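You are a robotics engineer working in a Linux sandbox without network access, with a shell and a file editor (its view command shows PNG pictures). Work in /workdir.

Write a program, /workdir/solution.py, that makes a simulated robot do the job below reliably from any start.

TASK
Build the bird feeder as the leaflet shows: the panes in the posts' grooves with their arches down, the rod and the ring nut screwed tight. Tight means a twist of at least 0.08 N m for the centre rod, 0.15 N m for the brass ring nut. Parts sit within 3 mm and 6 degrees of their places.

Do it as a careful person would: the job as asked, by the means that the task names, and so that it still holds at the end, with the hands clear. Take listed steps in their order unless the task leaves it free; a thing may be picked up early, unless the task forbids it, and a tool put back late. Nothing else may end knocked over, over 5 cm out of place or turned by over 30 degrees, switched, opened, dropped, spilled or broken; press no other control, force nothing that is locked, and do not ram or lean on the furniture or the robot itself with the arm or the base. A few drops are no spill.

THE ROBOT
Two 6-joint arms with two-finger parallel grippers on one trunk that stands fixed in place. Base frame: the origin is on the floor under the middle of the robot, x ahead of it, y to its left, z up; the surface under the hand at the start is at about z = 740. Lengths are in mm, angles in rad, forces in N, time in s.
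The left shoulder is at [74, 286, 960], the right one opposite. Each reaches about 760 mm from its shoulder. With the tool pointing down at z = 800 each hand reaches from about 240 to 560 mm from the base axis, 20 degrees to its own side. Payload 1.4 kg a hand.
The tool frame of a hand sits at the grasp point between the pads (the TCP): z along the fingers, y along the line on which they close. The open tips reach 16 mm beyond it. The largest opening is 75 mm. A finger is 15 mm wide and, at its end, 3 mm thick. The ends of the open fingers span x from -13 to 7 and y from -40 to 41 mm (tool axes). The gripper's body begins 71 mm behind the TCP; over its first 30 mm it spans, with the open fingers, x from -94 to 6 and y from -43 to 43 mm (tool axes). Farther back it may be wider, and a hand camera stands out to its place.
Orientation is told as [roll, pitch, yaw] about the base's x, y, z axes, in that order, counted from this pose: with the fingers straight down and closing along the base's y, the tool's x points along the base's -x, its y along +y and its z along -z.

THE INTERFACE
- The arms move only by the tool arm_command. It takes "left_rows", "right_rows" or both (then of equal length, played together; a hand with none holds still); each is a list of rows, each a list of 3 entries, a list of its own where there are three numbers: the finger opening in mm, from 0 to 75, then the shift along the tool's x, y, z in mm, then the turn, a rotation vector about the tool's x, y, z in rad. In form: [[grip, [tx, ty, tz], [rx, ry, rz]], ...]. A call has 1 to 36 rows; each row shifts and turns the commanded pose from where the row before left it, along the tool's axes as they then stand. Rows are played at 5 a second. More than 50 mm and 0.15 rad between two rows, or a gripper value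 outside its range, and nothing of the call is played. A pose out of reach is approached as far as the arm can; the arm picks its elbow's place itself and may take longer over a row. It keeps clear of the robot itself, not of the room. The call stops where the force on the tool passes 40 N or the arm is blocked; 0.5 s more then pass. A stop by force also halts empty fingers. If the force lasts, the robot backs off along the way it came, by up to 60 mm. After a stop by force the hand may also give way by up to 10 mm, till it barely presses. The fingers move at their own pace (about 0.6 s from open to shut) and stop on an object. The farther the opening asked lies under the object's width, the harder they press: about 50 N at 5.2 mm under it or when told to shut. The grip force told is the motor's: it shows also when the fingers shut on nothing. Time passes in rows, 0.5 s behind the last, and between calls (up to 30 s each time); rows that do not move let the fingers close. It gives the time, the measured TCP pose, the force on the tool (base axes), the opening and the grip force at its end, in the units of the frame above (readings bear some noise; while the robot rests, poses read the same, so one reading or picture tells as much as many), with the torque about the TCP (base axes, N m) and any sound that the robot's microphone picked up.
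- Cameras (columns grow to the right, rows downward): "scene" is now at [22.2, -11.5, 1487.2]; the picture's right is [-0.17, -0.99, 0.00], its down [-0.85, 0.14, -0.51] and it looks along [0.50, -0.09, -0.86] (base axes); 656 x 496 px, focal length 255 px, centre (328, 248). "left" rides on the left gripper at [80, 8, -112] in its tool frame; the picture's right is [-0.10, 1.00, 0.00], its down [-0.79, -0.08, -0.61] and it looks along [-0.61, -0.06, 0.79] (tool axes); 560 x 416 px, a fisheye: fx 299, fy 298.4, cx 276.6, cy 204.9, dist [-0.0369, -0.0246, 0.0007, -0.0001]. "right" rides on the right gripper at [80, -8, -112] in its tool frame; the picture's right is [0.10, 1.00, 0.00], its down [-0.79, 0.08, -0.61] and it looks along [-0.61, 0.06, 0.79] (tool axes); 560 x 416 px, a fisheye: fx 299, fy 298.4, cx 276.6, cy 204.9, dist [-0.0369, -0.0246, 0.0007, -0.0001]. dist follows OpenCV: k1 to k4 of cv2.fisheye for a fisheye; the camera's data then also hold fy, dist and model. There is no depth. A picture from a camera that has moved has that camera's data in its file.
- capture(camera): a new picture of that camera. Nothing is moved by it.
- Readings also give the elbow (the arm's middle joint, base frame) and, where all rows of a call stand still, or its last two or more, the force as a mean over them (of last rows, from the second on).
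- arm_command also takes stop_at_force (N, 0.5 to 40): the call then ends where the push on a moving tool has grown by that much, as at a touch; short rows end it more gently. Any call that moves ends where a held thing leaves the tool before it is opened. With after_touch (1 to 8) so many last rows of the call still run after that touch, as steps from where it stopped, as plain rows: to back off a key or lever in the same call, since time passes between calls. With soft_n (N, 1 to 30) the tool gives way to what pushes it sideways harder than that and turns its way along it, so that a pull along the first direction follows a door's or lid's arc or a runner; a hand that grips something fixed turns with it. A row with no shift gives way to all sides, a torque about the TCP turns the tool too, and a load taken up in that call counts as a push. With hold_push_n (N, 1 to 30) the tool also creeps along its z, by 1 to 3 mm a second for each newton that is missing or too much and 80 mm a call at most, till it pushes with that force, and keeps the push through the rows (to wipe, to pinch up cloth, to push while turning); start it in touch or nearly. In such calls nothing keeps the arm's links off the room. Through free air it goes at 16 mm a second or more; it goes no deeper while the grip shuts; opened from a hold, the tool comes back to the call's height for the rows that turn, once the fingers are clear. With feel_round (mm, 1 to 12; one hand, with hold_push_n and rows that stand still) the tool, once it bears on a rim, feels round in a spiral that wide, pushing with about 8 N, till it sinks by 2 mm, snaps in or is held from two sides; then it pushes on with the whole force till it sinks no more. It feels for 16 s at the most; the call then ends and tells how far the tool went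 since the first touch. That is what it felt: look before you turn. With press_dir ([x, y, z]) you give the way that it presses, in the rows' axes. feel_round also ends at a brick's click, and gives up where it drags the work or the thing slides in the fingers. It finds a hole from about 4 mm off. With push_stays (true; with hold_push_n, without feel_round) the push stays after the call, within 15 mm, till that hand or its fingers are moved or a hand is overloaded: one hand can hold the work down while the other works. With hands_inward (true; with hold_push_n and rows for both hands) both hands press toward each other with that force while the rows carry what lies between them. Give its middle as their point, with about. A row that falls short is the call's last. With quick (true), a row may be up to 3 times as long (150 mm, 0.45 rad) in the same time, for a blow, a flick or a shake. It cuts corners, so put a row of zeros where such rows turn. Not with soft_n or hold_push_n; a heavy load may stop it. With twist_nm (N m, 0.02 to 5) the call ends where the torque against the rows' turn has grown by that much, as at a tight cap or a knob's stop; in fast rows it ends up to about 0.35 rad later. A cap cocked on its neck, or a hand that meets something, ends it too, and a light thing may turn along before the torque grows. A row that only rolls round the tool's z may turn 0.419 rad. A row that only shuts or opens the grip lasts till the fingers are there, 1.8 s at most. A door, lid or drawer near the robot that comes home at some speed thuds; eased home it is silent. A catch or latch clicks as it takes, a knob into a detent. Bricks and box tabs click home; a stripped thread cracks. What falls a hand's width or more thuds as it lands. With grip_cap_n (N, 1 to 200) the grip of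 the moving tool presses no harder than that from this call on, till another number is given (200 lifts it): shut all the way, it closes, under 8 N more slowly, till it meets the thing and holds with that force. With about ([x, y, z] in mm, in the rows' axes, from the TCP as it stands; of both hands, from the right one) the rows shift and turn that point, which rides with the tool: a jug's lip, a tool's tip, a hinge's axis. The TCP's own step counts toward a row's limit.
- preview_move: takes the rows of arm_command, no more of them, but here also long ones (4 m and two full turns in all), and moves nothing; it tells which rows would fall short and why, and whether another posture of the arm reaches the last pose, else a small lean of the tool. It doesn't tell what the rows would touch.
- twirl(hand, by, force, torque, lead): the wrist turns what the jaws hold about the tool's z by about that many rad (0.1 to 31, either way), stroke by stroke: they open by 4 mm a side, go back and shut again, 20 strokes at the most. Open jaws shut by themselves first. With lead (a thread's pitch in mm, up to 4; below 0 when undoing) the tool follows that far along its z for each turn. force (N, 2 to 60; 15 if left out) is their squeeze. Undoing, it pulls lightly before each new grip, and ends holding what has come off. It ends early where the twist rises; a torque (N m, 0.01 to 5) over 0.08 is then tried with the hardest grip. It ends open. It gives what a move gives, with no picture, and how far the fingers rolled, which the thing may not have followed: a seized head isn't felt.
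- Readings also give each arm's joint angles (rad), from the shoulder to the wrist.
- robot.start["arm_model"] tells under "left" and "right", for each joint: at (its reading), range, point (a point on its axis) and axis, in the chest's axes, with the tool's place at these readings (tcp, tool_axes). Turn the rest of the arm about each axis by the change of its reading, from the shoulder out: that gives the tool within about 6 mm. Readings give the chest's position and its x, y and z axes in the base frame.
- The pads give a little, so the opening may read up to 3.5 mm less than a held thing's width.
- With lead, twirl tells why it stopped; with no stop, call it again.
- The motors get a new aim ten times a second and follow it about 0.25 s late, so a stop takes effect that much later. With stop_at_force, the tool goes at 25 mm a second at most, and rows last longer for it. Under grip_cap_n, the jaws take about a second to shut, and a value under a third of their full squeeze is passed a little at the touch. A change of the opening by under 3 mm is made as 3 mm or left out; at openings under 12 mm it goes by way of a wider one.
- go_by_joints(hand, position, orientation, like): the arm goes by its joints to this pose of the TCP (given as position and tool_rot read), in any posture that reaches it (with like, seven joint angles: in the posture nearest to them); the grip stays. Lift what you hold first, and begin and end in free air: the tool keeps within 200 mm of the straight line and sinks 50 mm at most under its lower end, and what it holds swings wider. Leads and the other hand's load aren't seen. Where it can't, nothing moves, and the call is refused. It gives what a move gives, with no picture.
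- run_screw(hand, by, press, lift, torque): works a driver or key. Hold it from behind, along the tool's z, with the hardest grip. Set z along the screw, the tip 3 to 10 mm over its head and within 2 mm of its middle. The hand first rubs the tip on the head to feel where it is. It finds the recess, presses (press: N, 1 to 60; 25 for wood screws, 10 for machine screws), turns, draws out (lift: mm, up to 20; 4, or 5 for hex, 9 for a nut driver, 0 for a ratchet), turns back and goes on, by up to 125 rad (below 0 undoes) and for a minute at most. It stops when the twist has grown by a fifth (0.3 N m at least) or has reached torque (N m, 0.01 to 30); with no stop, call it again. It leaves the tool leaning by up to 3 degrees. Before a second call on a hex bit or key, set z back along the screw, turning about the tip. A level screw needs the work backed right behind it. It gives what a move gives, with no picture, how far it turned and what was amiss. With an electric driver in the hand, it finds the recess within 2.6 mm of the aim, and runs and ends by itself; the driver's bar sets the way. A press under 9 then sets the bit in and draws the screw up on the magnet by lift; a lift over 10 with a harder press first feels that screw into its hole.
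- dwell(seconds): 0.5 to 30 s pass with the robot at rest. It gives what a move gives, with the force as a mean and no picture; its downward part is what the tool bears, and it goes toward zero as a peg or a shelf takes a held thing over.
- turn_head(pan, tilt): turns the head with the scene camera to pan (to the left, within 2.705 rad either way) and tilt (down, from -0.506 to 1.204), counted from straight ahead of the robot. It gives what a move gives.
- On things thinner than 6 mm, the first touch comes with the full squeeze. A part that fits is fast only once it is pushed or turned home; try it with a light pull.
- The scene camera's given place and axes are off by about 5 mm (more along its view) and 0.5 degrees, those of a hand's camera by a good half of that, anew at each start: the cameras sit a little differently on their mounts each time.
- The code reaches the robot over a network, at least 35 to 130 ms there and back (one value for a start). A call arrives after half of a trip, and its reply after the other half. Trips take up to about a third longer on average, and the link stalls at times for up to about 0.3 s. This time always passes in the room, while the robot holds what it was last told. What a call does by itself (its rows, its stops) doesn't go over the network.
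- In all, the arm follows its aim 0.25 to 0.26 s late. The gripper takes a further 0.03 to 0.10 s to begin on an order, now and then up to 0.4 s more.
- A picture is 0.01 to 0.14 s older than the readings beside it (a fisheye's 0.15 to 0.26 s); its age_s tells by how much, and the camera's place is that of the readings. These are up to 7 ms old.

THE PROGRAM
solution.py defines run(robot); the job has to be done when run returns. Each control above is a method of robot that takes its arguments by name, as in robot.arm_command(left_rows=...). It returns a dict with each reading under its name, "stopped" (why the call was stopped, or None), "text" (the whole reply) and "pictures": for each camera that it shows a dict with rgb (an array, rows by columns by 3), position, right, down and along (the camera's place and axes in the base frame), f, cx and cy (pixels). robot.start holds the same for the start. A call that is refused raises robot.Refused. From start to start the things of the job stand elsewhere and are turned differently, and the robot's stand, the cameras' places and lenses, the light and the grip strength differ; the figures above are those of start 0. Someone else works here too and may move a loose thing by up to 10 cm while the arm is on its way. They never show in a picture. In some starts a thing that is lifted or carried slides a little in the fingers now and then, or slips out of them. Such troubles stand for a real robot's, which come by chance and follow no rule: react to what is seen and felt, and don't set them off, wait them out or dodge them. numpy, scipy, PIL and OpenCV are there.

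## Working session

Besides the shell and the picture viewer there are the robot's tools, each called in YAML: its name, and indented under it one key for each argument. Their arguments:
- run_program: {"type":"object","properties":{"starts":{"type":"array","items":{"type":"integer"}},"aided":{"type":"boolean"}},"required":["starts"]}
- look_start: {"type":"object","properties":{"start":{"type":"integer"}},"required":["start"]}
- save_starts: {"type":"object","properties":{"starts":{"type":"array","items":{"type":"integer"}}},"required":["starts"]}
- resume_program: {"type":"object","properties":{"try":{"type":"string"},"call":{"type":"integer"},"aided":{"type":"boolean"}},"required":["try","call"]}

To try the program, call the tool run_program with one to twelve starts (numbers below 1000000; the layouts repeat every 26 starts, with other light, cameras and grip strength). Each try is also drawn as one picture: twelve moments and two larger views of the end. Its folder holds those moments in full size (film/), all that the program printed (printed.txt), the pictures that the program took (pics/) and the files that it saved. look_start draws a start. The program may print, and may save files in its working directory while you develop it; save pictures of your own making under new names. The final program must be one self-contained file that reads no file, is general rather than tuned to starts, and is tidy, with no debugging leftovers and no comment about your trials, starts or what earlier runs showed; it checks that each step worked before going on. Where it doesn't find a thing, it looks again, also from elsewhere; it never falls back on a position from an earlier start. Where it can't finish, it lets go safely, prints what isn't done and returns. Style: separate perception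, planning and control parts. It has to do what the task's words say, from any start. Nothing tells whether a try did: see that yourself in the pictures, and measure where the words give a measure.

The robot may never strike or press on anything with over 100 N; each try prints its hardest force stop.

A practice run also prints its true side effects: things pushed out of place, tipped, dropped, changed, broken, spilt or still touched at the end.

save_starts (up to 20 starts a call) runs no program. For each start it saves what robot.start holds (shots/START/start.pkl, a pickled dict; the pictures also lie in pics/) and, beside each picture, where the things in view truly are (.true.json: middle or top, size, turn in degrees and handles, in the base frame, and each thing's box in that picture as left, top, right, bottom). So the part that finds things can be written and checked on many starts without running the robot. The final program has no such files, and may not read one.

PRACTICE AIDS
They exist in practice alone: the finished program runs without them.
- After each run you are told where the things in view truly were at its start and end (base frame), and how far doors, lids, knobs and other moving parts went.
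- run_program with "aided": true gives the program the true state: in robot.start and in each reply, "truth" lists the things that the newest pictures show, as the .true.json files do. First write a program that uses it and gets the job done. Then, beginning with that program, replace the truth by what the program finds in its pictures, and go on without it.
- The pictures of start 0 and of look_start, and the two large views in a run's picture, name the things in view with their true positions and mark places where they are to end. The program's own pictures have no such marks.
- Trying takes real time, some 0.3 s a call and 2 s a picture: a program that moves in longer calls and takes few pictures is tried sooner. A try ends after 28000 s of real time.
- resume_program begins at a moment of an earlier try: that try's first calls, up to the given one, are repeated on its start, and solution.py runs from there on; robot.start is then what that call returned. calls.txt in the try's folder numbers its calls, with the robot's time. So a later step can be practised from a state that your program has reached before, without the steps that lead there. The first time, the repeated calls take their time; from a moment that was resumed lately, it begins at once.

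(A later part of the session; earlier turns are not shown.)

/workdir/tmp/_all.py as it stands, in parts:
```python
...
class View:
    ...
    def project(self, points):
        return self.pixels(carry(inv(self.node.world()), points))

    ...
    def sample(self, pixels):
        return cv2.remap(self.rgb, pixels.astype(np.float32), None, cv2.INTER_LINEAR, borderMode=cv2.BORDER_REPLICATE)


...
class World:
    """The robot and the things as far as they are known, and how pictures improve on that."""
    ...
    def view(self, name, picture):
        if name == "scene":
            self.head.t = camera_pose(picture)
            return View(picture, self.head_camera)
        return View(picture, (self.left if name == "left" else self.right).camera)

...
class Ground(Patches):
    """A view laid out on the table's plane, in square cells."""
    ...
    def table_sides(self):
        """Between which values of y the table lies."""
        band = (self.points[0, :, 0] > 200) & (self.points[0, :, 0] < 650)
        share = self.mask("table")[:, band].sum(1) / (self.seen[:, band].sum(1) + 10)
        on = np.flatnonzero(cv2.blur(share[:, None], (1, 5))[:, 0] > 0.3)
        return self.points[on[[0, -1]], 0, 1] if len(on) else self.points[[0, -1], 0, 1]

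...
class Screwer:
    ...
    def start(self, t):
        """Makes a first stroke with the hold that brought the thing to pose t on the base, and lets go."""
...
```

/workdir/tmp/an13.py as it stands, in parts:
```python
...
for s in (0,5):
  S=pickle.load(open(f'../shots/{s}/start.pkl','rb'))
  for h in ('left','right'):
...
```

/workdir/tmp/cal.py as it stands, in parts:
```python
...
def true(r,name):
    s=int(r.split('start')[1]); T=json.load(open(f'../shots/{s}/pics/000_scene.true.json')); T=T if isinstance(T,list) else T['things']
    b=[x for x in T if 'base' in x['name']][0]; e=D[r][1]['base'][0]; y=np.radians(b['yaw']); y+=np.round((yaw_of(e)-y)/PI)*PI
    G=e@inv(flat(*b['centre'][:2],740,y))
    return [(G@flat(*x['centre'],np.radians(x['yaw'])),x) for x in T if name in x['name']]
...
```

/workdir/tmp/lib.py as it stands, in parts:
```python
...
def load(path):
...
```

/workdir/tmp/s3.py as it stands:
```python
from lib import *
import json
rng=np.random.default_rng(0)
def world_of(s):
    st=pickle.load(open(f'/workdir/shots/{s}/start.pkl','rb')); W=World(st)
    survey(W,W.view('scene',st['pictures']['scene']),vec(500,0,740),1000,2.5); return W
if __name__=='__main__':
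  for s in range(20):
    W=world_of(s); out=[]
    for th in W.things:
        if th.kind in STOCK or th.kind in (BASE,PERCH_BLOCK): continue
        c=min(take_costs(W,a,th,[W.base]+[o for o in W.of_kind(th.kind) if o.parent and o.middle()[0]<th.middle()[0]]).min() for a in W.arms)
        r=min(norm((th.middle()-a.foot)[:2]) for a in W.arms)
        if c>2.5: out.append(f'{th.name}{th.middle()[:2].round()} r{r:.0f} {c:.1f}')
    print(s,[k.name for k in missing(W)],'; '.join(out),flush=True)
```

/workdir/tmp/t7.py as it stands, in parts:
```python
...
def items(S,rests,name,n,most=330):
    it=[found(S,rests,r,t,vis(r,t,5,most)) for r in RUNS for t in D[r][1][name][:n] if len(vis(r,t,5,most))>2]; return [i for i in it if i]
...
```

```bash
cd /workdir; cat src/i_route.py; cat tmp/x10.py; cat tmp/dev.py; cat tmp/x7.py
```

```text
# ======================================================================================================================
# Planning: clearance, routes and places to look from
# ======================================================================================================================

class Trouble(Exception):
    """Something did not go as planned; the step has to be thought out anew."""


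class Room:
    """The obstacles as they stand at one moment, over the table."""

    FAR = 25.0

    def __init__(self, nodes):
        self.nodes = nodes
        self.backs = inv_all(np.array([node.world() for node in nodes]))
        self.lows = np.array([node.shape.low for node in nodes])[:, None]
        self.highs = np.array([node.shape.high for node in nodes])[:, None]

    def gaps(self, shape, poses):
        """How far a shape keeps from the obstacles at each of some poses, up to FAR."""
        middles = poses[:, :3, :3] @ shape.middle + poses[:, :3, 3]
        local = middles @ self.backs[:, :3, :3].transpose(0, 2, 1) + self.backs[:, None, :3, 3]
        near = np.linalg.norm(local - np.clip(local, self.lows, self.highs), axis=-1) < shape.radius + self.FAR
        least, beads = np.full(len(poses), self.FAR), shape.beads
        for m in np.flatnonzero(near.any(1)):
            rows = np.flatnonzero(near[m] & (least > -3))
            t = self.backs[m] @ poses[rows]
            points = beads[:, :3] @ t[:, :3, :3].transpose(0, 2, 1) + t[:, None, :3, 3]
            reach = self.FAR + beads[:, 3].max()
            row, bead = np.nonzero(((points > self.lows[m] - reach) & (points < self.highs[m] + reach)).all(-1))
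            if len(row):
                np.minimum.at(least, rows[row], self.nodes[m].shape.distance(points[row, bead]) - beads[bead, 3])
        return least

    def gaps_over_table(self, shape, poses):
        heights = (poses[:, 2, :3] @ shape.corners.T).min(1) + poses[:, 2, 3] - TABLE
        return np.minimum(heights - 1, self.gaps(shape, poses))

    def clearance(self, arm, postures, gap, load=None):
        """How far an arm keeps from everything in each posture; load is a held shape and its pose in the tool."""
        frames = arm.frames(postures)
        tool = frames[6]
        hand = hand_parts(arm, tool, gap) + ([(load[0], tool @ load[1])] if load else [])
        limbs = [(arm.joints[i].shape, frames[i]) for i in (1, 2, 3)]
        least = np.min([self.gaps_over_table(shape, poses) for shape, poses in hand + limbs], 0)
        upper_arm, back = Room([Node(pose(), None, arm.joints[1].shape)]), inv_all(frames[1])
        return np.min([least] + [upper_arm.gaps(shape, back @ poses) for shape, poses in hand], 0)


def hand_parts(arm, tools, gap):
    """The shapes of a hand and their poses, for an array of tool poses and one opening or one for each."""
    parts = [(arm.tool.shape, tools), (arm.case.shape, tools)]
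    for finger, side in zip(arm.fingers, (1, -1)):
        poses = tools.copy()
        poses[:, :3, 3] += side * np.reshape(gap, (-1, 1)) / 2 * tools[:, :3, 1]
        parts.append((finger.shape, poses))
    return parts


def room_for(world, arm, without=()):
    """What an arm has to keep clear of."""
    nodes = world.solids() + world.zones
    return Room([n for n in nodes if not n.hangs_on(arm.links[0]) and not any(n is other for other in without)])


def load_of(arm):
    return arm.held and (arm.held.shape, arm.held.t)


def travel(a, b):
    """A measure, in mm, of the way between postures."""
    return np.linalg.norm((a - b) * (380, 380, 380, 300, 300, 280), axis=-1)


def folded(arm, heading):
    """A posture with the hand drawn in, high up and pointing down."""
    return vec(-arm.side * heading, 0.0, 1.55, 1.35, PI / 2, 0.0)


def via_postures(arm, ends, rng):
    """Postures that may lead round obstacles between two others."""
    postures = []
    for q in ends:
        t = arm.forward(q)
        inward = unit((arm.foot - t[:3, 3]) * (1, 1, 0))
        ways = [Z, Z + 0.8 * inward, -t[:3, 2], inward + 0.3 * Z]
        poses = moved_by(t, [way * length for way in ways for length in (35, 90, 170)])
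        raised, room = arm.inverse(poses, 2)
        postures += list(raised[room > 0.02]) + [folded(arm, -arm.side * q[0])]
        postures += [q - vec(0, back, 0, 0, 0, 0) for back in (0.2, 0.45)]
    blend = ends[0] + rng.uniform(-0.1, 1.1, (24, 1)) * (ends[1] - ends[0])
    postures += list(blend + rng.normal((0, -0.35, 0, 0, 0, 0), (0.2, 0.2, 0.3, 0.3, 0.25, 0.4), (24, 6)))
    postures = np.array(postures)
    return postures[arm.room(postures) > 0.02]


def way_out(room, arm, q, gap, load):
    """A short, straight path from a posture to where there is more room, and the clearance along it."""
    t, paths = arm.forward(q), []
    for way in (Z, -t[:3, 2], Z + 0.6 * unit((arm.foot - t[:3, 3]) * (1, 1, 0))):
        postures = np.vstack([q, arm.inverse(moved_by(t, np.outer(np.arange(8, 130, 8), unit(way))), 3)[0]])
        clear, smooth = room.clearance(arm, postures, gap, load), np.r_[True, travel(postures[1:], postures[:-1]) < 60]
        good = smooth & (clear > min(clear[0] - 1.5, 8)) & (arm.room(postures) >= min(arm.room(q), 0.02))
        worth = np.where(np.logical_and.accumulate(good), np.minimum(clear, 19) - 0.15 * np.arange(len(clear)), -np.inf)
        paths.append((worth.max(), postures[:worth.argmax() + 1], clear[:worth.argmax() + 1]))
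    return max(paths, key=first)[1:]


def plan_route(room, arm, start, goal, gap, load):
    """A clear route from one posture to another: legs, each a dense path of postures and the clearance along it."""

    def leg(a, b, margin, ends):
        postures = np.linspace(a, b, int(travel(a, b) / 14) + 2)
        clear = room.clearance(arm, postures, gap, load)
        needed = np.minimum(margin, np.min([at - 1.5 + 0.008 * margin * travel(postures, q) for q, at in ends], 0))
        return (postures, clear) if (clear >= needed).all() else None

    direct = leg(start, goal, 18, zip((start, goal), room.clearance(arm, np.array([start, goal]), gap, load)))
    if direct:
        return [direct]
    out, back = (way_out(room, arm, q, gap, load) for q in (start, goal))
    ends = [(postures[-1], clear[-1]) for postures, clear in (out, back)]
    for seed, margin in enumerate((18, 10, 4, 2)):
        vias = via_postures(arm, [q for q, _ in ends], np.random.default_rng(seed))
        nodes = np.vstack([q for q, _ in ends] + [vias[room.clearance(arm, vias, gap, load) > margin / 2]])
        costs, legs = travel(nodes[:, None], nodes) + 100, {}
        while len(legs) < 60 + 30 * seed:
            total, before = dijkstra(costs, indices=1, return_predecessors=True)
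            if total[0] > 1e5:
                break
            chain = [0]
            while chain[-1] != 1:
                chain.append(before[chain[-1]])
            for a, b in zip(chain, chain[1:]):
                if (a, b) not in legs:
                    legs[a, b] = leg(nodes[a], nodes[b], margin, ends)
                if legs[a, b] is None:
                    costs[a, b] = costs[b, a] = 1e6
                    break
            else:
                route = [out] + [legs[pair] for pair in zip(chain, chain[1:])] + [(back[0][::-1], back[1][::-1])]
                return [each for each in route if len(each[0]) > 1]
    raise Trouble("no clear way for the %s arm" % arm.name)


def paced(arm, postures, top):
    """The postures, a row apart, that run along a dense path from rest to rest, at up to top mm a row."""
    tools = arm.forward(postures, nominal=True)
    turns = np.linalg.norm(np.diff(tools[:, :3, :3], axis=0), axis=(1, 2)) / math.sqrt(2)
    way = np.r_[0, np.cumsum(np.maximum(np.linalg.norm(np.diff(tools[:, :3, 3], axis=0), axis=1), 330 * turns) + 1e-6)]
    s = np.linspace(0, way[-1], 200)
    top = np.interp(s, way, np.broadcast_to(top, way.shape))
    speed = np.sqrt((top[None] ** 2 + 30 * np.abs(s[:, None] - s)).min(1))
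    speed = np.minimum(speed, np.sqrt(30 * np.minimum(s, way[-1] - s) + 25))
    time = np.r_[0, np.cumsum(np.diff(s) * 2 / (speed[1:] + speed[:-1]))]
    at = np.interp(np.linspace(0, time[-1], int(time[-1]) + 2)[1:], time, s)
    return np.stack([np.interp(at, way, column) for column in postures.T], 1)


def straight(arm, a, b):
    """The dense path of postures that takes the tool straight from pose a to pose b."""
    way = offset(a, b)
    count = int(max(norm(way[:3]) / 8, norm(way[3:]) / 0.04)) + 2
    postures, room = arm.inverse([a @ step(way * share) for share in np.linspace(0, 1, count)])
    if room[1:].min() < -0.01:
        raise Trouble("out of the %s arm's reach" % arm.name)
    return postures


def first_clear(order, check, batch=24, most=400):
    """The first of some candidates, given by their indices, that passes a check made in batches; or None."""
    for begin in range(0, min(len(order), most), batch):
        chosen = order[begin:begin + batch]
        passed = check(chosen)
        if passed.any():
            return chosen[passed.argmax()]
    return None


def plan_look(world, arm, point, distance, rng, wish=None, ignoring=(), also=()):
    """A posture from which the hand's camera sees a point, ignoring some things that may hide it.

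    wish gives the cost of postures and lines of sight; also lists further nodes to keep clear of.
    """
    count = 1000
    heading = math.atan2(*(point - arm.foot)[1::-1])
    yaws, leans, rolls = rng.uniform((-1.7, -0.35, -0.7), (1.7, 1.0, 0.7), (count, 3)).T
    turns = Rotation.from_euler("ZYX", np.c_[heading + yaws, -leans, rolls]).as_matrix() @ TOOL_DOWN
    sight = turns @ arm.camera.t[:3, :3] @ unit(vec(0, -0.3, 1))
    distances = distance * (1 + rng.uniform(0, 1, (count, 1)) ** 2)
    eyes = point - sight * distances
    tools = np.tile(pose(), (count, 1, 1))
    tools[:, :3, :3], tools[:, :3, 3] = turns, eyes - turns @ arm.camera.t[:3, 3]
    postures, room = arm.inverse(tools, 2)
    cost = distances[:, 0] / distance + (wish(postures, sight) if wish else travel(postures, arm.q) / 800 + sight[:, 2])
    space = room_for(world, arm)
    blinds = [node for node in space.nodes if node.name != "zone" and not any(node is other for other in ignoring)]
    space = Room(space.nodes + list(also))

    def check(chosen):
        clear = space.clearance(arm, postures[chosen], 75, load_of(arm)) > 20
        for node in blinds:
            back = inv(node.world())
            near = carry(back, point + (eyes[chosen] - point) * 0.1)
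            if in_front(node.shape, carry(back, point), carry(back, eyes[chosen])):
                clear &= [not node.shape.hides(a, b[None])[0] for a, b in zip(near, carry(back, eyes[chosen]))]
        return clear

    order = np.flatnonzero(room > 0.08)
    best = first_clear(order[np.argsort(cost[order])], check)
    if best is None:
        raise Trouble("no place to look from for the %s arm" % arm.name)
    return postures[best]
# recovery drill: each part is dropped early in its carry, found, brought into a hand that could seat it, and put aside
DROP={'left':None,'armed':0,'rng':None}
_take=Hands.take
def take(self,hold,thing):
    _take(self,hold,thing); DROP['left']=None
    if DROP['armed'] and thing is DROP['thing']: DROP['left']=int(DROP['rng'].integers(2,14)); DROP['armed']-=1
Hands.take=take
_play=Driver.play
def play(self,arm,postures,**o):
    if not arm.held or DROP['left'] is None or o: return _play(self,arm,postures,**o)
    k=DROP['left']
    if len(postures)<=k: DROP['left']-=len(postures); return _play(self,arm,postures,**o)
    DROP['left']=None; th=arm.held; rows=self._rows(arm,postures[:k+3])[:36]
    for _,r in rows[max(len(rows)-3,0):]: r[0]=min(arm.gap+14,75)
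    self.reply=self.robot.arm_command(**{arm.name+'_rows':[r for _,r in rows]}); self.world.read(self.reply); self.aims[arm]=arm.q.copy(); self.grips[arm]=rows[-1][1][0]
    if arm.held: self.world.lose(th)
    log('DROP',th.name,th.middle().round()); raise Trouble('injected drop')
Driver.play=play
def cycle(job,kind,used):
    W=job.world; job.settle()
    if DROP['thing'] not in W.things:
        if DROP['thing'] is not None: job.hands.search([kind])
        DROP['thing']=[t for t in job.loose(kind) if t not in used][0]
    f=job.bring(DROP['thing'],W.free_seats(kind)[:1])
    job.driver.go(f.arm,f.arm.inverse(f.tool(kind.entry+LIFT))[0]); ok=job.hands.check_held(f.arm)
    if not ok: ok=job.hands.check_held(f.arm)
    return ok
def script(job,resumed):
    Job.TRIES=6; W=job.world
    if not resumed: job.insist(job.begin); job.insist(job.place_base)
    DROP['rng']=np.random.default_rng(int(W.base.t[0,3]*1000)%100000); used=[]; res=[]
    for kind in [PANE]*4+[POST,POST,PERCH,PERCH,FRAME,WASHER,NUT,CUP,CONE,ROOF,ROD]:
        DROP['armed'],DROP['thing']=1,None; n=REC[0].n; log('CYCLE',kind.name)
        try:
            for k in range(7):
                try: ok=cycle(job,kind,used); break
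                except Trouble as e:
                    if k==6: raise
                    log('AGAIN',e)
            res.append(f'{kind.name}:ok{k}{"" if ok else "?"}@{n}')
        except Exception as e: log(traceback.format_exc()); res.append(f'{kind.name}:FAIL@{n}({e})')
        used.append(DROP['thing']); DROP['armed']=0; DROP['left']=None; save(job,'cycle')
        try: _insist(job,job.empty_hands)
        except Exception as e: log(traceback.format_exc()); res.append('no put-down'); break
    print(' '.join(res))
# ---- development tail: logging, overlays, checkpoints
import traceback,json,sys
LOG=open('dev.txt','w'); DEPTH=[0]; REC=[None]
def log(*a):
    r=REC[0]; print(f'{r.n:4d} {r.t:6.1f}',' '*DEPTH[0],*a,file=LOG,flush=True)
def short(x):
    if isinstance(x,(Arm,Thing,Kind)): return x.name
    if isinstance(x,Hold): return f'{x.arm.name}{x.grasp[:3,3].round()}z{x.grasp[:3,2].round(2)}'
    if isinstance(x,np.ndarray): return str(x[:3,3].round(1)) if x.shape==(4,4) else str(x.round(2)) if x.size<=6 else f'<{len(x)}>'
    if isinstance(x,(float,np.floating)): return f'{x:.2f}'
    if isinstance(x,(tuple,list)): return '('+','.join(map(short,x))+')'
    if isinstance(x,(int,str,bool,np.bool_,type(None))): return str(x)
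    return '.'
def traced(cls,name,after=None):
    f=getattr(cls,name)
    def g(self,*a,**k):
        log(name,*map(short,a)); DEPTH[0]+=1
        try: r=f(self,*a,**k)
        except Trouble as e:
            if not getattr(e,'told',0): log('TROUBLE',e); e.told=1
            raise
        finally: DEPTH[0]-=1
        if after: after(self,r,*a)
        return r
    setattr(cls,name,g)
os.makedirs('dv',exist_ok=True)
def flush_view():
    if not CUR: return
    im,n=CUR.pop(); cv2.imwrite(f'dv/{n:04d}.jpg',im,[cv2.IMWRITE_JPEG_QUALITY,88])
CUR=[]
_look=Driver.look
def look(self,name):
    flush_view(); v=_look(self,name); im=cv2.resize(v.rgb.astype(np.uint8)[:,:,::-1],None,fx=1.5,fy=1.5,interpolation=cv2.INTER_CUBIC); CUR.append((im,REC[0].n)); return v
Driver.look=look
_try=World.try_fit
def try_fit(self,view,thing,extra=0.,start=None):
    r=_try(self,view,thing,extra,start)
    if REC[0].n and not QUIET:
        old=thing.t; d=r.result[3]; thing.t=old@step(d); tr=Trace(view,thing,self.blinds()); tr.search(2)
        if r.count>(40 if thing.kind.shape.colour=='wood' else 0):
            log(f' fit{"+" if np.ndim(extra) else ""} {thing.name} {"S" if view.node is self.head_camera else "L" if view.node is self.left.camera else "R"} n{r.count} sh{r.share:.2f}/{r.fair:.2f} su{r.surprise:.0f} d{d[:3].round(1)}{(d[3:]*1000).round()}')
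        if CUR:
            for u,o in zip(tr.pixels,(np.abs(tr.misfit())<1)&(tr.strength>0)): cv2.circle(CUR[0][0],tuple(np.rint(((u+.5)*1.5-.5)*16).astype(int)),12,((0,255,0) if r.share>.45 else (0,255,255)) if o else (0,0,255),-1,cv2.LINE_AA,4)
        thing.t=old
    return r
World.try_fit=try_fit
QUIET=[]; _rival=World.rival
def rival(self,view,thing,poses):
    QUIET.append(1)
    try: r=_rival(self,view,thing,poses)
    finally: QUIET.pop()
    if r[0]>5: log(' rival',thing.name,round(r[0]),offset(thing.t,r[1]).round(2))
    return r
World.rival=rival
def globs():
    g={}
    for k,v in globals().items():
        if isinstance(v,Kind): g[id(v)]=(k,); g[id(v.shape)]=(k,'shape')
    for k,v in SEATS.items():
        for i,s in enumerate(v): g[id(s)]=(g[id(k)][0],i)
    return g
def save(job,tag):
    g=globs(); g[id(job.driver.robot)]=('robot',)
    class P(pickle.Pickler):
        def persistent_id(s,o):
            if isinstance(o,type) and o.__module__==Job.__module__: return ('cls',o.__name__)
            return g.get(id(o))
    r=job.driver.reply; job.driver.reply=None
    with open(f'cp{REC[0].n:04d}.pkl','wb') as f: P(f).dump(job)
    job.driver.reply=r; log('CHECKPOINT',tag)
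_insist=Job.insist
def insist(self,action,*a):
    n=sum(t.seat is not None for t in self.world.things); k=self.due()[:1] if action.__name__=='advance' else a
    _insist(self,action,*a); save(self,k[0].name if k else 'step')
Job.insist=insist
def upgrade(job):
    W=job.world; W.__dict__.setdefault('refuted',[]); W.plate.shape=plate_shape()
    for a in W.arms: a.__dict__.setdefault('pinch',a.gap)
    for t in W.things: t.__dict__.setdefault("astray",False); t.__dict__.setdefault("started",False)
    W.__dict__.setdefault('knocks',[]); job.__dict__.setdefault('misfits',0); job.hands.__dict__.setdefault('misses',collections.Counter())
    return job
def restore(path,robot):
    class U(pickle.Unpickler):
        def persistent_load(s,k):
            if k[0]=='robot': return robot
            if k[0]=='cls': return globals()[k[1]]
            o=globals()[k[0]]
            return o if len(k)==1 else o.shape if k[1]=='shape' else SEATS[o][k[1]]
    return U(open(path,'rb')).load()
def st(arm,d): return f'{arm.name} tcp{arm.tool.world()[:3,3].round(1)} gap{arm.gap:.1f}'
def err(s): h=s.height(); e=s.error(h); return f'h {h:.1f} err{e[:2].round(2)}{(e[3:]*1000).round()} bias{s.bias[:3].round(1)}'
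for n in 'search find track_down inspect close_on take hand_over rake put_down drag let_go'.split(): traced(Hands,n)
for n in 'approach align probe stir descend run_in_grooves sound leave'.split(): traced(Fitter,n,lambda s,r,*a: log(' ->',short(r),err(s)))
for n in 'start tighten'.split(): traced(Screwer,n)
_stroke=Screwer.stroke
def stroke(self,hold,postures):
    r=_stroke(self,hold,postures); log('stroke',len(postures),'twist',round(r,3),'base yaw',round(yaw_of(self.world.base.t),3),'z',round(self.thing.t[2,3]-self.seat[2,3],1)); return r
Screwer.stroke=stroke
for n in 'begin place_base bring install review'.split(): traced(Job,n)
_glide=Driver.glide
def glide(self,arm,goal,*a,**k):
    _glide(self,arm,goal,*a,**k); t=arm.tool.world(); log(' glide off',(t[:3,3]-goal[:3,3]).round(1),(rotvec(t[:3,:3]@goal[:3,:3].T)*1000).round())
Driver.glide=glide
_grip=Driver.grip
def grip(self,arm,*a,**k):
    M=self.reply and self.reply[arm.name+'_moment']; w=arm.tool.world(); _grip(self,arm,*a,**k); log(' grip',short(a),st(arm,self),'F',self.reply[arm.name+'_grip_force'],'M',M and M[2],self.reply[arm.name+'_moment'][2],'spring',round(-rotvec(arm.tool.world()[:3,:3]@w[:3,:3].T)[2]*10,2))
Driver.grip=grip
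_likely=likely_poses
def likely_poses(world,shots,thing,rng):
    tr=_likely(world,shots,thing,rng); m,sh,t=tr[0]; r=REC[0]
    lead=m-max([o for o,_,e in tr if np.greater(thing.kind.apart(t,e),(6,.3)).any()],default=0)
    log(' LIKELY',thing.name,len(shots),'shots share %.2f merit %.0f lead %.0f'%(sh,m,lead),carry(t,thing.shape.middle).round(),t[2,:3].round(2))
    ims=[]
    for s in shots:
        im=s.view.rgb[...,::-1].astype(np.uint8); im=cv2.resize(im,None,fx=1.4,fy=1.4,interpolation=cv2.INTER_CUBIC)
        d=Node(t,None,thing.shape); x=Trace(s.view,d,s.blinds+[d]); x.search(2)
        for u,o in zip(x.pixels,x.hits()): cv2.circle(im,tuple(np.rint(((u+.5)*1.4-.5)*16).astype(int)),12,(0,255,0) if o else (0,0,255),-1,cv2.LINE_AA,4)
        c=(np.clip(np.rint(s.view.project(carry(t,thing.shape.middle))-130).astype(int),0,s.view.size-260)*1.4).astype(int)
        ims.append(im[c[1]:c[1]+363,c[0]:c[0]+363][::-1,::-1])
    ims+=[ims[0]*0]*(-len(ims)%4); cv2.imwrite(f'dv/lost{r.n:04d}.jpg',np.vstack([np.hstack(ims[i:i+4]) for i in range(0,len(ims),4)]))
    return tr
def start_job(robot):
    REC[0]=robot=Recorder(robot)
    if robot.start.get('time',0)>0 or 'arm_model' not in robot.start:
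        path,n=open('/workdir/tmp/resume.txt').read().split(); robot.n=int(n)
        return upgrade(restore(f'/workdir/runs/{path}/cp{int(n):04d}.pkl',robot)),True
    return Job(robot),False
def run(robot):
    job,resumed=start_job(robot)
    try: script(job,resumed)
    except Exception:
        s=traceback.format_exc(); log(s); print(s.strip().splitlines()[-1],job.undone()[:1])
        try: save(job,'failed')
        except Exception: pass
    try: _insist(job,job.clear_hands)
    except Exception: s=traceback.format_exc(); log(s); print('clear:',s.strip().splitlines()[-1])
    flush_view(); r=REC[0]; print('calls',r.n,'sim',round(r.t),'wait',round(r.wait),'cpu',round(time.process_time()))
def script(job,resumed):
    Job.TRIES=4
    if not resumed: return job.build()
    while job.due(): job.insist(job.advance)
```

```bash
cd /workdir; ls shots | tr '\n' ' '; echo; ls shots/1 shots/1/pics; ls runs/029_start8 | head -30 | tr '\n' ' '; echo; cat tmp/top.py; cat tmp/ed.py; cat tmp/g4.py; cat tmp/cp.py; cat tmp/rec.py
```

```text
0 1 10 11 12 13 14 15 16 17 18 19 2 3 4 5 6 7 8 9 
shots/1:
pics
start.pkl

shots/1/pics:
000_left.json
000_left.png
000_left.true.json
000_right.json
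000_right.png
000_right.true.json
000_scene.json
000_scene.png
000_scene.true.json
calls.txt cp0021.pkl cp0062.pkl cp0100.pkl cp0163.pkl cp0209.pkl cp0390.pkl cp0490.pkl cp0611.pkl cp0673.pkl cp0734.pkl cp0794.pkl cp0920.pkl cp1001.pkl cp1047.pkl cp1091.pkl cp1131.pkl cp1252.pkl dev.txt dv film.png printed.txt solution.py 
from cp import *
COL=dict(wood=(120,170,220),steel=(150,150,150),yellow=(0,220,240),blue=(220,100,0),red=(0,0,220),glass=(220,240,180),green=(40,140,40),copper=(60,110,200),brass=(40,190,200),dark=(60,60,60))
def topview(W,extra=(),arms=False,label=''):
    sc=.55; im=np.full((int(900*sc),int(1500*sc),3),255,np.uint8)
    def px(p): return np.c_[(850-p[:,1])*sc,(950-p[:,0])*sc].round().astype(np.int32)
    nodes=W.zones+[W.plate]+sorted(W.things,key=lambda t:t.middle()[2])+list(extra)+(W.left.body+W.right.body if arms else [])
    for n in nodes:
        for _,c,_ in n.shape.solids:
            h=cv2.convexHull(px(carry(n.world(),c)))
            if n in W.zones or n in extra or n.shape.colour=='dark': cv2.polylines(im,[h],True,(255,0,255) if n in extra else (0,0,0))
            else: cv2.fillConvexPoly(im,h,COL[n.shape.colour]); cv2.polylines(im,[h],True,(0,0,0))
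    for a in W.arms:
        for r in (400,700): cv2.circle(im,tuple(int(v) for v in px(a.foot[None])[0]),int(r*sc),(200,200,200))
    cv2.putText(im,label,(5,20),0,.6,(0,0,255),2)
    return im
if __name__=='__main__':
    ims=[topview(restore(p).world,arms=True,label=p) for p in sys.argv[1:]]
    while len(ims)%2 and len(ims)>1: ims.append(ims[0]*0)
    cv2.imwrite('/workdir/tmp/o.png',np.vstack([np.hstack(ims[i:i+2]) for i in range(0,len(ims),2)]))
def _p(p): return '/workdir/'+p if '.' in p else '/workdir/src/'+p+'.py'
def sub(p,old,new,cnt=1):
    p=_p(p); s=open(p).read(); assert old in s,(p,old[:60]); open(p,'w').write(s.replace(old,new,cnt))
def cut(p,a,b,new):
    p=_p(p); s=open(p).read(); i=s.index(a); j=s.index(b,i) if b else len(s); open(p,'w').write(s[:i]+new+s[j:])
from g1 import *
from top import topview
def W_(p):
    job=restore('029_start'+p)
    for t in job.world.things: t.shape=t.kind.shape
    return job.world
if __name__=='__main__':
    ims=[]
    W=W_('12/cp0512.pkl'); th=max(W.of_kind(PERCH),key=lambda t:t.middle()[0]); diag(W,th); ims.append(topview(W,label='12 512'))
    for t in W.of_kind(PERCH,NUT): print(t.name,t.middle().round(),np.isfinite(take_costs(W,t)[0]).sum((1,2)))
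    W=W_('12/cp0957.pkl'); diag(W,W.of_kind(WASHER)[0])
    W=W_('11/cp0475.pkl'); diag(W,odd(W,POST)); ims.append(topview(W,label='11 475'))
    for t in W.of_kind(PANE):
        if t.parent is None: diag(W,t)
    W=W_('10/cp0698.pkl'); ims.append(topview(W,arms=True,label='10 698')); a=W.right if W.right.held else W.left; print(a.name,inv(a.held.t).round(2),a.gap)
    W=W_('8/cp0390.pkl'); ims.append(topview(W,label='8 390'))
    cv2.imwrite('o.png',cv2.resize(np.vstack([np.hstack(ims[:2]),np.hstack(ims[2:])]),None,fx=.8,fy=.8,interpolation=cv2.INTER_AREA))
from lib import *
import lib,_all
def restore(path):
    class U(pickle.Unpickler):
        def persistent_load(s,k):
            if k[0]=='robot': return None
            if k[0]=='cls': return getattr(_all,k[1])
            o=getattr(_all,k[0])
            return o if len(k)==1 else o.shape if k[1]=='shape' else SEATS[o][k[1]]
    return U(open('/workdir/runs/'+path,'rb')).load()
def views(run,cp,first,pick):
    """yield (call, world, view) for chosen calls with the checkpoint's estimate; first = call number of log entry 0"""
    W=restore(f'{run}/cp{cp:04d}.pkl').world
    for i,(n,kw,r,tag) in enumerate(load(run)):
        if 'left_position' in r: W.read(r)
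        if n=='capture' and i+first in pick: yield i+first,W,W.view(kw['camera'],r['pictures'][kw['camera']])
def zoom(view,things,W,point,half=60,scale=5,marks=True):
    c=view.project(point); x0,y0=np.clip(np.rint(c-half).astype(int),0,view.size-2*half)
    im=cv2.resize(view.rgb[y0:y0+2*half,x0:x0+2*half,::-1].astype(np.uint8),None,fx=scale,fy=scale,interpolation=cv2.INTER_CUBIC)
    for t in things:
        for u in Trace(view,t,W.blinds()).pixels: cv2.circle(im,tuple(np.rint(((u-(x0,y0)+.5)*scale-.5)*16).astype(int)),16,(0,255,0),-1,cv2.LINE_AA,4)
    return np.ascontiguousarray(im[::-1,::-1])
# ---- development recorder
import pickle,time,os,zlib
np.set_printoptions(precision=2,suppress=True,linewidth=200)
class Recorder:
    def __init__(s,robot):
        s.r=robot; s.start=robot.start; s.Refused=robot.Refused; s.f=open('log.pkl','wb'); s.n=0; s.tag=''; s.t=0; s.wait=0
        s.put(('start',{},robot.start,''))
    def put(s,x):
        r=dict(x[2]); r['pictures']={k:{**p,'rgb':cv2.imencode('.png',p['rgb'])[1]} for k,p in r.get('pictures',{}).items()}
        pickle.dump((x[0],x[1],r,x[3]),s.f); s.f.flush()
    def __getattr__(s,name):
        def call(**kw):
            t=time.time(); r=getattr(s.r,name)(**kw); s.wait+=time.time()-t; s.n+=1; s.t=r.get('time',s.t); s.put((name,kw,r,s.tag)); return r
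        return call
```

```bash
cd /workdir/tmp; cat lib.py; cat > nb.py <<'E'
from lib import *
import pickle
ims=[]
for s in range(20):
    st=pickle.load(open(f'../shots/{s}/start.pkl','rb'))
    W=World(st); v=W.view('scene',st['pictures']['scene'])
    g=Ground(W,v,(150,-1100),(950,1300),6.)
    im=v.sample(v.project(g.points)).astype(np.uint8)[...,::-1].transpose(1,0,2)[::-1,::-1].copy()
    sd=g.table_sides()
    for y in (sd[0],sd[1],sd[0]-125,sd[1]+125): c=int((1300-y)/6); im[::3,c]=(0,0,255)
    cv2.putText(im,f'{s} {sd.round()}',(3,12),0,.4,(0,255,255),1); ims.append(im)
cv2.imwrite('o.png',np.vstack([np.hstack(ims[i:i+4]) for i in range(0,20,4)]))
E
OMP_NUM_THREADS=1 python3 nb.py
```

```text
import glob,pickle,sys,time
_src=''.join(open(f).read() for f in sorted(glob.glob('/workdir/src/[a-z]_*.py')))
import os
if open('/workdir/tmp/_all.py').read()!=_src: open('/workdir/tmp/_all.%d'%os.getpid(),'w').write(_src); os.replace('/workdir/tmp/_all.%d'%os.getpid(),'/workdir/tmp/_all.py')
from _all import *
np.set_printoptions(precision=3,suppress=True,linewidth=200)
def campose(P): 
    M=np.stack([P['right'],P['down'],P['along']],1); u,_,vt=np.linalg.svd(M); return pose(P['position'],u@vt)
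def draw(view,traces,scale=2,crop=None,flip=True):
    im=cv2.resize(view.rgb.astype(np.uint8)[:,:,::-1],None,fx=scale,fy=scale,interpolation=cv2.INTER_CUBIC)
    for tr in traces:
        if not len(tr.points): continue
        now=view.project(carry(tr.thing.world(),tr.points)); ok=(np.abs(tr.misfit())<1)&(tr.strength>0)
        for u,o in zip(now,ok): cv2.circle(im,tuple(np.rint(((u+.5)*scale-.5)*16).astype(int)),14,(0,255,0) if o else (0,0,255),-1,cv2.LINE_AA,4)
    if flip: im=im[::-1,::-1]
    if crop: im=im[int(crop[1]*scale):int(crop[3]*scale),int(crop[0]*scale):int(crop[2]*scale)]
    return np.ascontiguousarray(im)
def grid(ims,cols,out):
    ims=list(ims)
    while len(ims)%cols: ims.append(np.zeros_like(ims[0]))
    cv2.imwrite(out,np.vstack([np.hstack(ims[i:i+cols]) for i in range(0,len(ims),cols)]))
def load(path):
    out=[]
    with open(path if path.endswith('pkl') else f'/workdir/runs/{path}/log.pkl','rb') as f:
        while True:
            try: x=pickle.load(f)
            except EOFError: break
            for p in x[2].get('pictures',{}).values(): p['rgb']=cv2.imdecode(p['rgb'],1)
            out.append(x)
    return out
```

View /workdir/tmp/o.png

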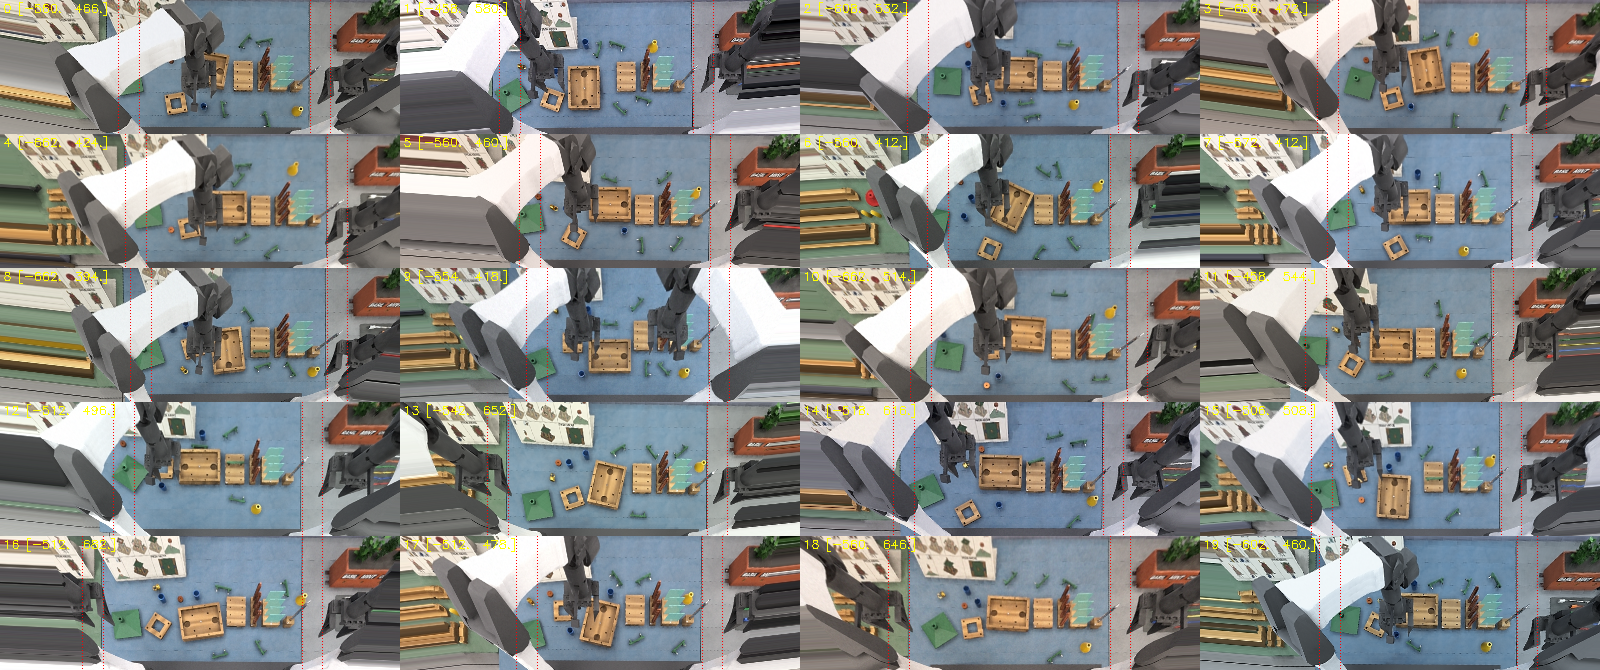

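```bash
cd /workdir/tmp; cat > nb.py <<'E'
from lib import *
import pickle
ims=[]
for s in (9,17,13,16):
    st=pickle.load(open(f'../shots/{s}/start.pkl','rb'))
    W=World(st); v=W.view('scene',st['pictures']['scene'])
    sd=Ground(W,v,(150,-1100),(950,1300),4.).table_sides()
    for cam in ('scene','right'):
        v=W.view(cam,st['pictures'][cam])
        g=Ground(W,v,(100,sd[0]-450),(950,sd[0]+200),1.7)
        im=v.sample(v.project(g.points)).astype(np.uint8)[...,::-1].transpose(1,0,2)[::-1,::-1].copy()
        for y in (0,100,200): c=int((200+y)/1.7); im[::5,c]=(0,0,255)
        for x in (300,600): c=int((950-x)/1.7); im[c,::5]=(0,0,255)
        cv2.putText(im,f'{s} {sd.round()}',(3,12),0,.4,(0,255,255),1); ims.append(im[:499,:382])
cv2.imwrite('o.png',np.vstack([np.hstack(ims[i:i+4]) for i in range(0,8,4)]))
E
OMP_NUM_THREADS=1 python3 nb.py
```

```text
(no output)
```

View /workdir/tmp/o.png

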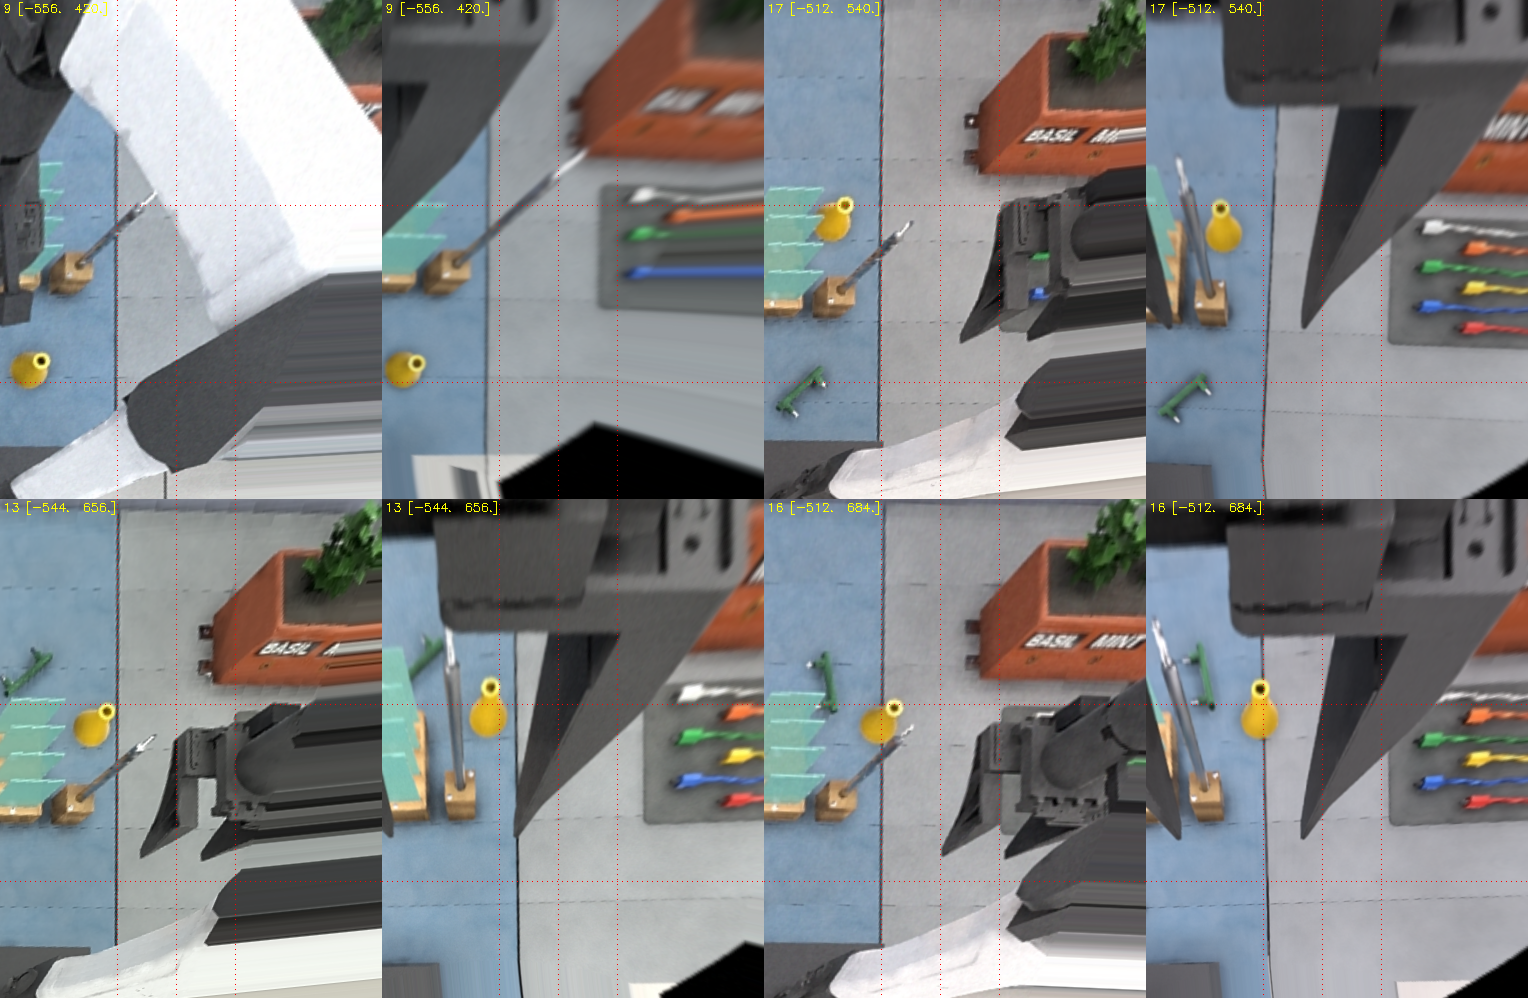

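```bash
cd /workdir/tmp; cat g1.py; cat kin.py; python3 - <<'E'
import json,glob,numpy as np
for s in range(20):
    d={}
    for f in glob.glob(f'../shots/{s}/pics/*.true.json'):
        j=json.load(open(f)); j=j if isinstance(j,list) else j.get('things',j)
        for t in (j if isinstance(j,list) else j.values()):
            d[t['name']]=t
    if s==0: print(list(d)); print(list(d.values())[0])
    out=[]
    for n,t in d.items():
        p=np.array(t.get('middle') or t.get('top')); r=min(np.hypot(p[0]-60,p[1]-k*300) for k in (-1,1))
        if r>600 and abs(p[1])<700 and p[2]<790: out.append(f'{n}:{r:.0f}')
    print(s,out)
E
```

```text
from cp import *
def last(run,tag='failed'):
    c=[l.split()[0] for l in open(f'/workdir/runs/{run}/dev.txt') if 'CHECKPOINT '+tag in l][-1]
    job=restore(f'{run}/cp{int(c):04d}.pkl')
    for t in job.world.things: t.shape=t.kind.shape
    return job
def odd(W,kind): return [t for t in W.of_kind(kind) if t.seat is None and t.parent is None][0]
def diag(W,th,gap=TAKE_GAP):
    kind=th.kind; room=still_room(W,[th]); t=th.world(); G=all_grasps(kind).reshape(-1,4,4); w=np.tile(kind.widths,len(kind.spins))
    print(th.name,th.middle().round(1),t[2,:3].round(2),'depth',th.depth)
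    for arm in W.arms:
        tools=t@G; q,m=arm.inverse([tools,tools@shift(0,0,-BACK_OFF),moved_by(tools,(th.depth+LIFT)*Z)],1); ok=np.flatnonzero(m.min(0)>.03)
        if not len(ok): print(' ',arm.name,'unreachable',m.min(0).max().round(2)); continue
        c=np.array([Room(room.nodes+[Node(t,None,kind.shape)]*(i<2)).clearance(arm,q[i,ok],w[ok]+gap) for i in range(3)])
        for j in np.argsort(-c.min(0))[:3]:
            i=c[:,j].argmin(); fr=arm.frames(q[i,ok[j]][None]); parts=hand_parts(arm,fr[6],w[ok[j]]+gap)+[(arm.joints[k].shape,fr[k]) for k in(1,2,3)]
            worst=min([(Room([n]).gaps(*p)[0],n.name,k) for n in room.nodes+[th] for k,p in enumerate(parts)])
            print(' ',arm.name,len(ok),G[ok[j]][:3,3].round(),tools[ok[j]][:3,2].round(2),c[:,j].round(1),'%.1f %s part%d'%worst)
if __name__=='__main__':
  for s,k in((0,PANE),(14,PANE),(1,POST),(2,POST),(3,POST)):
    W=last(f'028_start{s}').world; diag(W,odd(W,k))
"""kinematic harness: kin.py START [seed] -- runs the planning of the whole job with a perfect robot"""
from cp import *
import _all,json,os,traceback
from s3 import world_of
NAMES={'green perch':PERCH,'seed cone':CONE,'feeder base':BASE}
class Fake:
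    class Refused(Exception): pass
LOG=[]; ROWS=[0]; WIDTH={}
def setq(arm,q,gap=None):
    arm.q=q.copy()
    if gap is not None: arm.gap=gap
    for j,a,x in zip(arm.joints,arm.axes,q): j.t=turn(a*x)
    for f,s in zip(arm.fingers,(1,-1)): f.t=shift(0,s*arm.gap/2,0)
def play(self,arm,postures,**o):
    q=arm.q
    for stop,_ in self._rows(arm,postures): q=np.clip(q,stop-self.DRAG,stop+self.DRAG); ROWS[0]+=1; self.aims[arm]=stop
    ROWS[0]+=3; setq(arm,q,self.grips[arm] or WIDTH.get(arm,0))
Driver.play=play
class V:
    def __init__(s,n): s.n=n
    def eye(s): return s.n.world()[:3,3]
Driver.look=lambda s,n: V((s.world.left if n=='left' else s.world.right).camera)
Driver.turn_head=lambda *a: None
def measure(s,view,thing,*a,**k):
    s.estimate.doubt(thing,(.1,.1,.1,.001,.001,.001),True); return True
World.rival=lambda s,v,t,p:(0,t.t)
World.measure=measure; World.measure_held=measure; World.unsure=lambda s,n,r=None: math.sqrt(s.estimate.covariance[s.estimate.slots[n],s.estimate.slots[n]][0,0])
World.take_bearings=lambda s,v,a: [t for t in s.of_kind(BASE) if measure(s,v,t)]
_all.rediscover=lambda w,v,t: measure(w,v,t)
_co=Hands.close_on
def close_on(s,hold,thing): WIDTH[hold.arm]=hold.width-1; _co(s,hold,thing)
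Hands.close_on=close_on
def tighten(s):
    s.thing.t=s.seat.copy(); hold=plan_screwing(s.world,s.thing); s.thing.seat=s.seat; s.hands.make_room(hold.arm)
    s.driver.go(hold.arm,posture_for(hold.arm,backed_off(hold.arm,s.thing.world()@hold.grasp)))
Screwer.tighten=tighten
Hands.search=lambda s,k: True
def td(s,t):
    p=t.kind.settled(t.world()); take_to_lie(s.world,t,shift(0,0,TABLE)@t.kind.resting(p)); measure(s.world,None,t); return True
Hands.track_down=td
if os.path.exists('kinx.py'): exec(open('kinx.py').read())
def tr(cls,n,tag):
    f=getattr(cls,n)
    def g(s,*a):
        LOG.append(tag(s,*a)); return f(s,*a)
    setattr(cls,n,g)
tr(Hands,'take',lambda s,h,t:' '+t.name[:4]+h.arm.name[0].upper()); tr(Hands,'hand_over',lambda *a:'>'); tr(Hands,'put_down',lambda *a:'v'); tr(Hands,'rake',lambda *a:' rake'); tr(Hands,'drag',lambda *a:' drag')
_lo=Fitter.lower
def lower(s):
    if len(s.onlookers)<2: LOG.append('(blind)')
    _lo(s)
Fitter.lower=lower
def insist(self,action,*a):
    for i in range(2):
        try: return action(*a)
        except Trouble as e: LOG.append(' [%s@%s]'%(e,'/'.join(f.name for f in traceback.extract_tb(e.__traceback__)[2:] if f.name not in ('g','go','plan_route','lower','close_on')))); last=e
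    raise last
Job.insist=insist
def job_of(s):
    cps=sorted(glob.glob(f'/workdir/runs/02[05]_start{s}/cp002[0-7].pkl')+glob.glob(f'/workdir/runs/009_start{s}/cp0021.pkl'))
    if cps:
        job=restore(cps[-1].split('runs/')[1]); W=job.world; W.__dict__.setdefault('refuted',[]); W.plate.shape=plate_shape()
        for a in W.arms: a.__dict__.setdefault('pinch',0)
    else:
        r=Fake(); r.start=pickle.load(open(f'/workdir/shots/{s}/start.pkl','rb')); job=Job(r); W=job.world
        survey(W,W.view('scene',r.start['pictures']['scene']),vec(500,0,740),1000,2.5)
        T=json.load(open(f'/workdir/shots/{s}/pics/000_scene.true.json'))['things']
        for k in missing(W):
            for t in T:
                if k.name in t['name'] and not any(norm(o.middle()[:2]-t['centre'][:2])<25 for o in W.of_kind(k)) and len(W.of_kind(k))<WANTED[k]:
                    th=Thing(k,pose()); rest=k.rests[0][0]; p=flat(0,0,TABLE,np.radians(t['yaw']))@rest
                    p[:2,3]+=np.array(t['centre'][:2])-carry(p,k.shape.middle)[:2]; W.things.append(th); W.lay(th,p,1,.01)
    for th in W.of_kind(CONE,CUP):
        if th.t[2,2]<.9: W.lay(th,flat(*th.middle()[:2],TABLE,0),1,.01)
    for t in W.things: t.__dict__.setdefault("astray",False); t.__dict__.setdefault("started",False); t.shape=t.kind.shape
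    W.__dict__.setdefault('knocks',[]); job.hands.__dict__.setdefault('misses',collections.Counter())
    job.driver.robot=Fake(); return job
if __name__=='__main__':
  seed=int(os.environ.get('SEED',0))
  for s in map(int,sys.argv[1:]):
    LOG.clear(); ROWS[0]=0; t0=time.process_time(); job=job_of(s); W=job.world; job.rng=job.hands.rng=np.random.default_rng(seed); miss=[k.name for k in missing(W)]
    try:
        job.insist(job.place_base); LOG.append(' site%s'%np.r_[W.base.t[:2,3],np.degrees(yaw_of(W.base.t))].round())
        for kind in SEATS:
            while len(W.free_seats(kind))>len(SEATS[kind])-len(W.of_kind(kind)): job.insist(job.install,kind)
        job.clear_hands(); res='OK'
    except Trouble as e: res='FAIL'
    except Exception: res='CRASH'; traceback.print_exc()
    if res!='OK':
        from top import topview
        cv2.imwrite(f'/tmp/kin{s}.png',topview(W,arms=True,label=str(s)))
    print(s,res,miss or '',''.join(LOG),'| sim %d cpu %d'%(ROWS[0]/5,time.process_time()-t0),flush=True)
['feeder base', 'seed cone', 'grooved post', 'feeder pane', 'green perch', 'top frame', 'blue water cup']
{'name': 'feeder base', 'centre': [517.0, 55.0, 759.0], 'size': [240.0, 180.0, 39.0], 'yaw': -100.0, 'tilt': 0, 'foot_top_z': [740.0, 779.0], 'box': [210, 178, 363, 283]}Traceback (most recent call last):
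  File "<stdin>", line 11, in <module>
  File "<stdin>", line 11, in <genexpr>
IndexError: too many indices for array: array is 0-dimensional, but 1 were indexed
```

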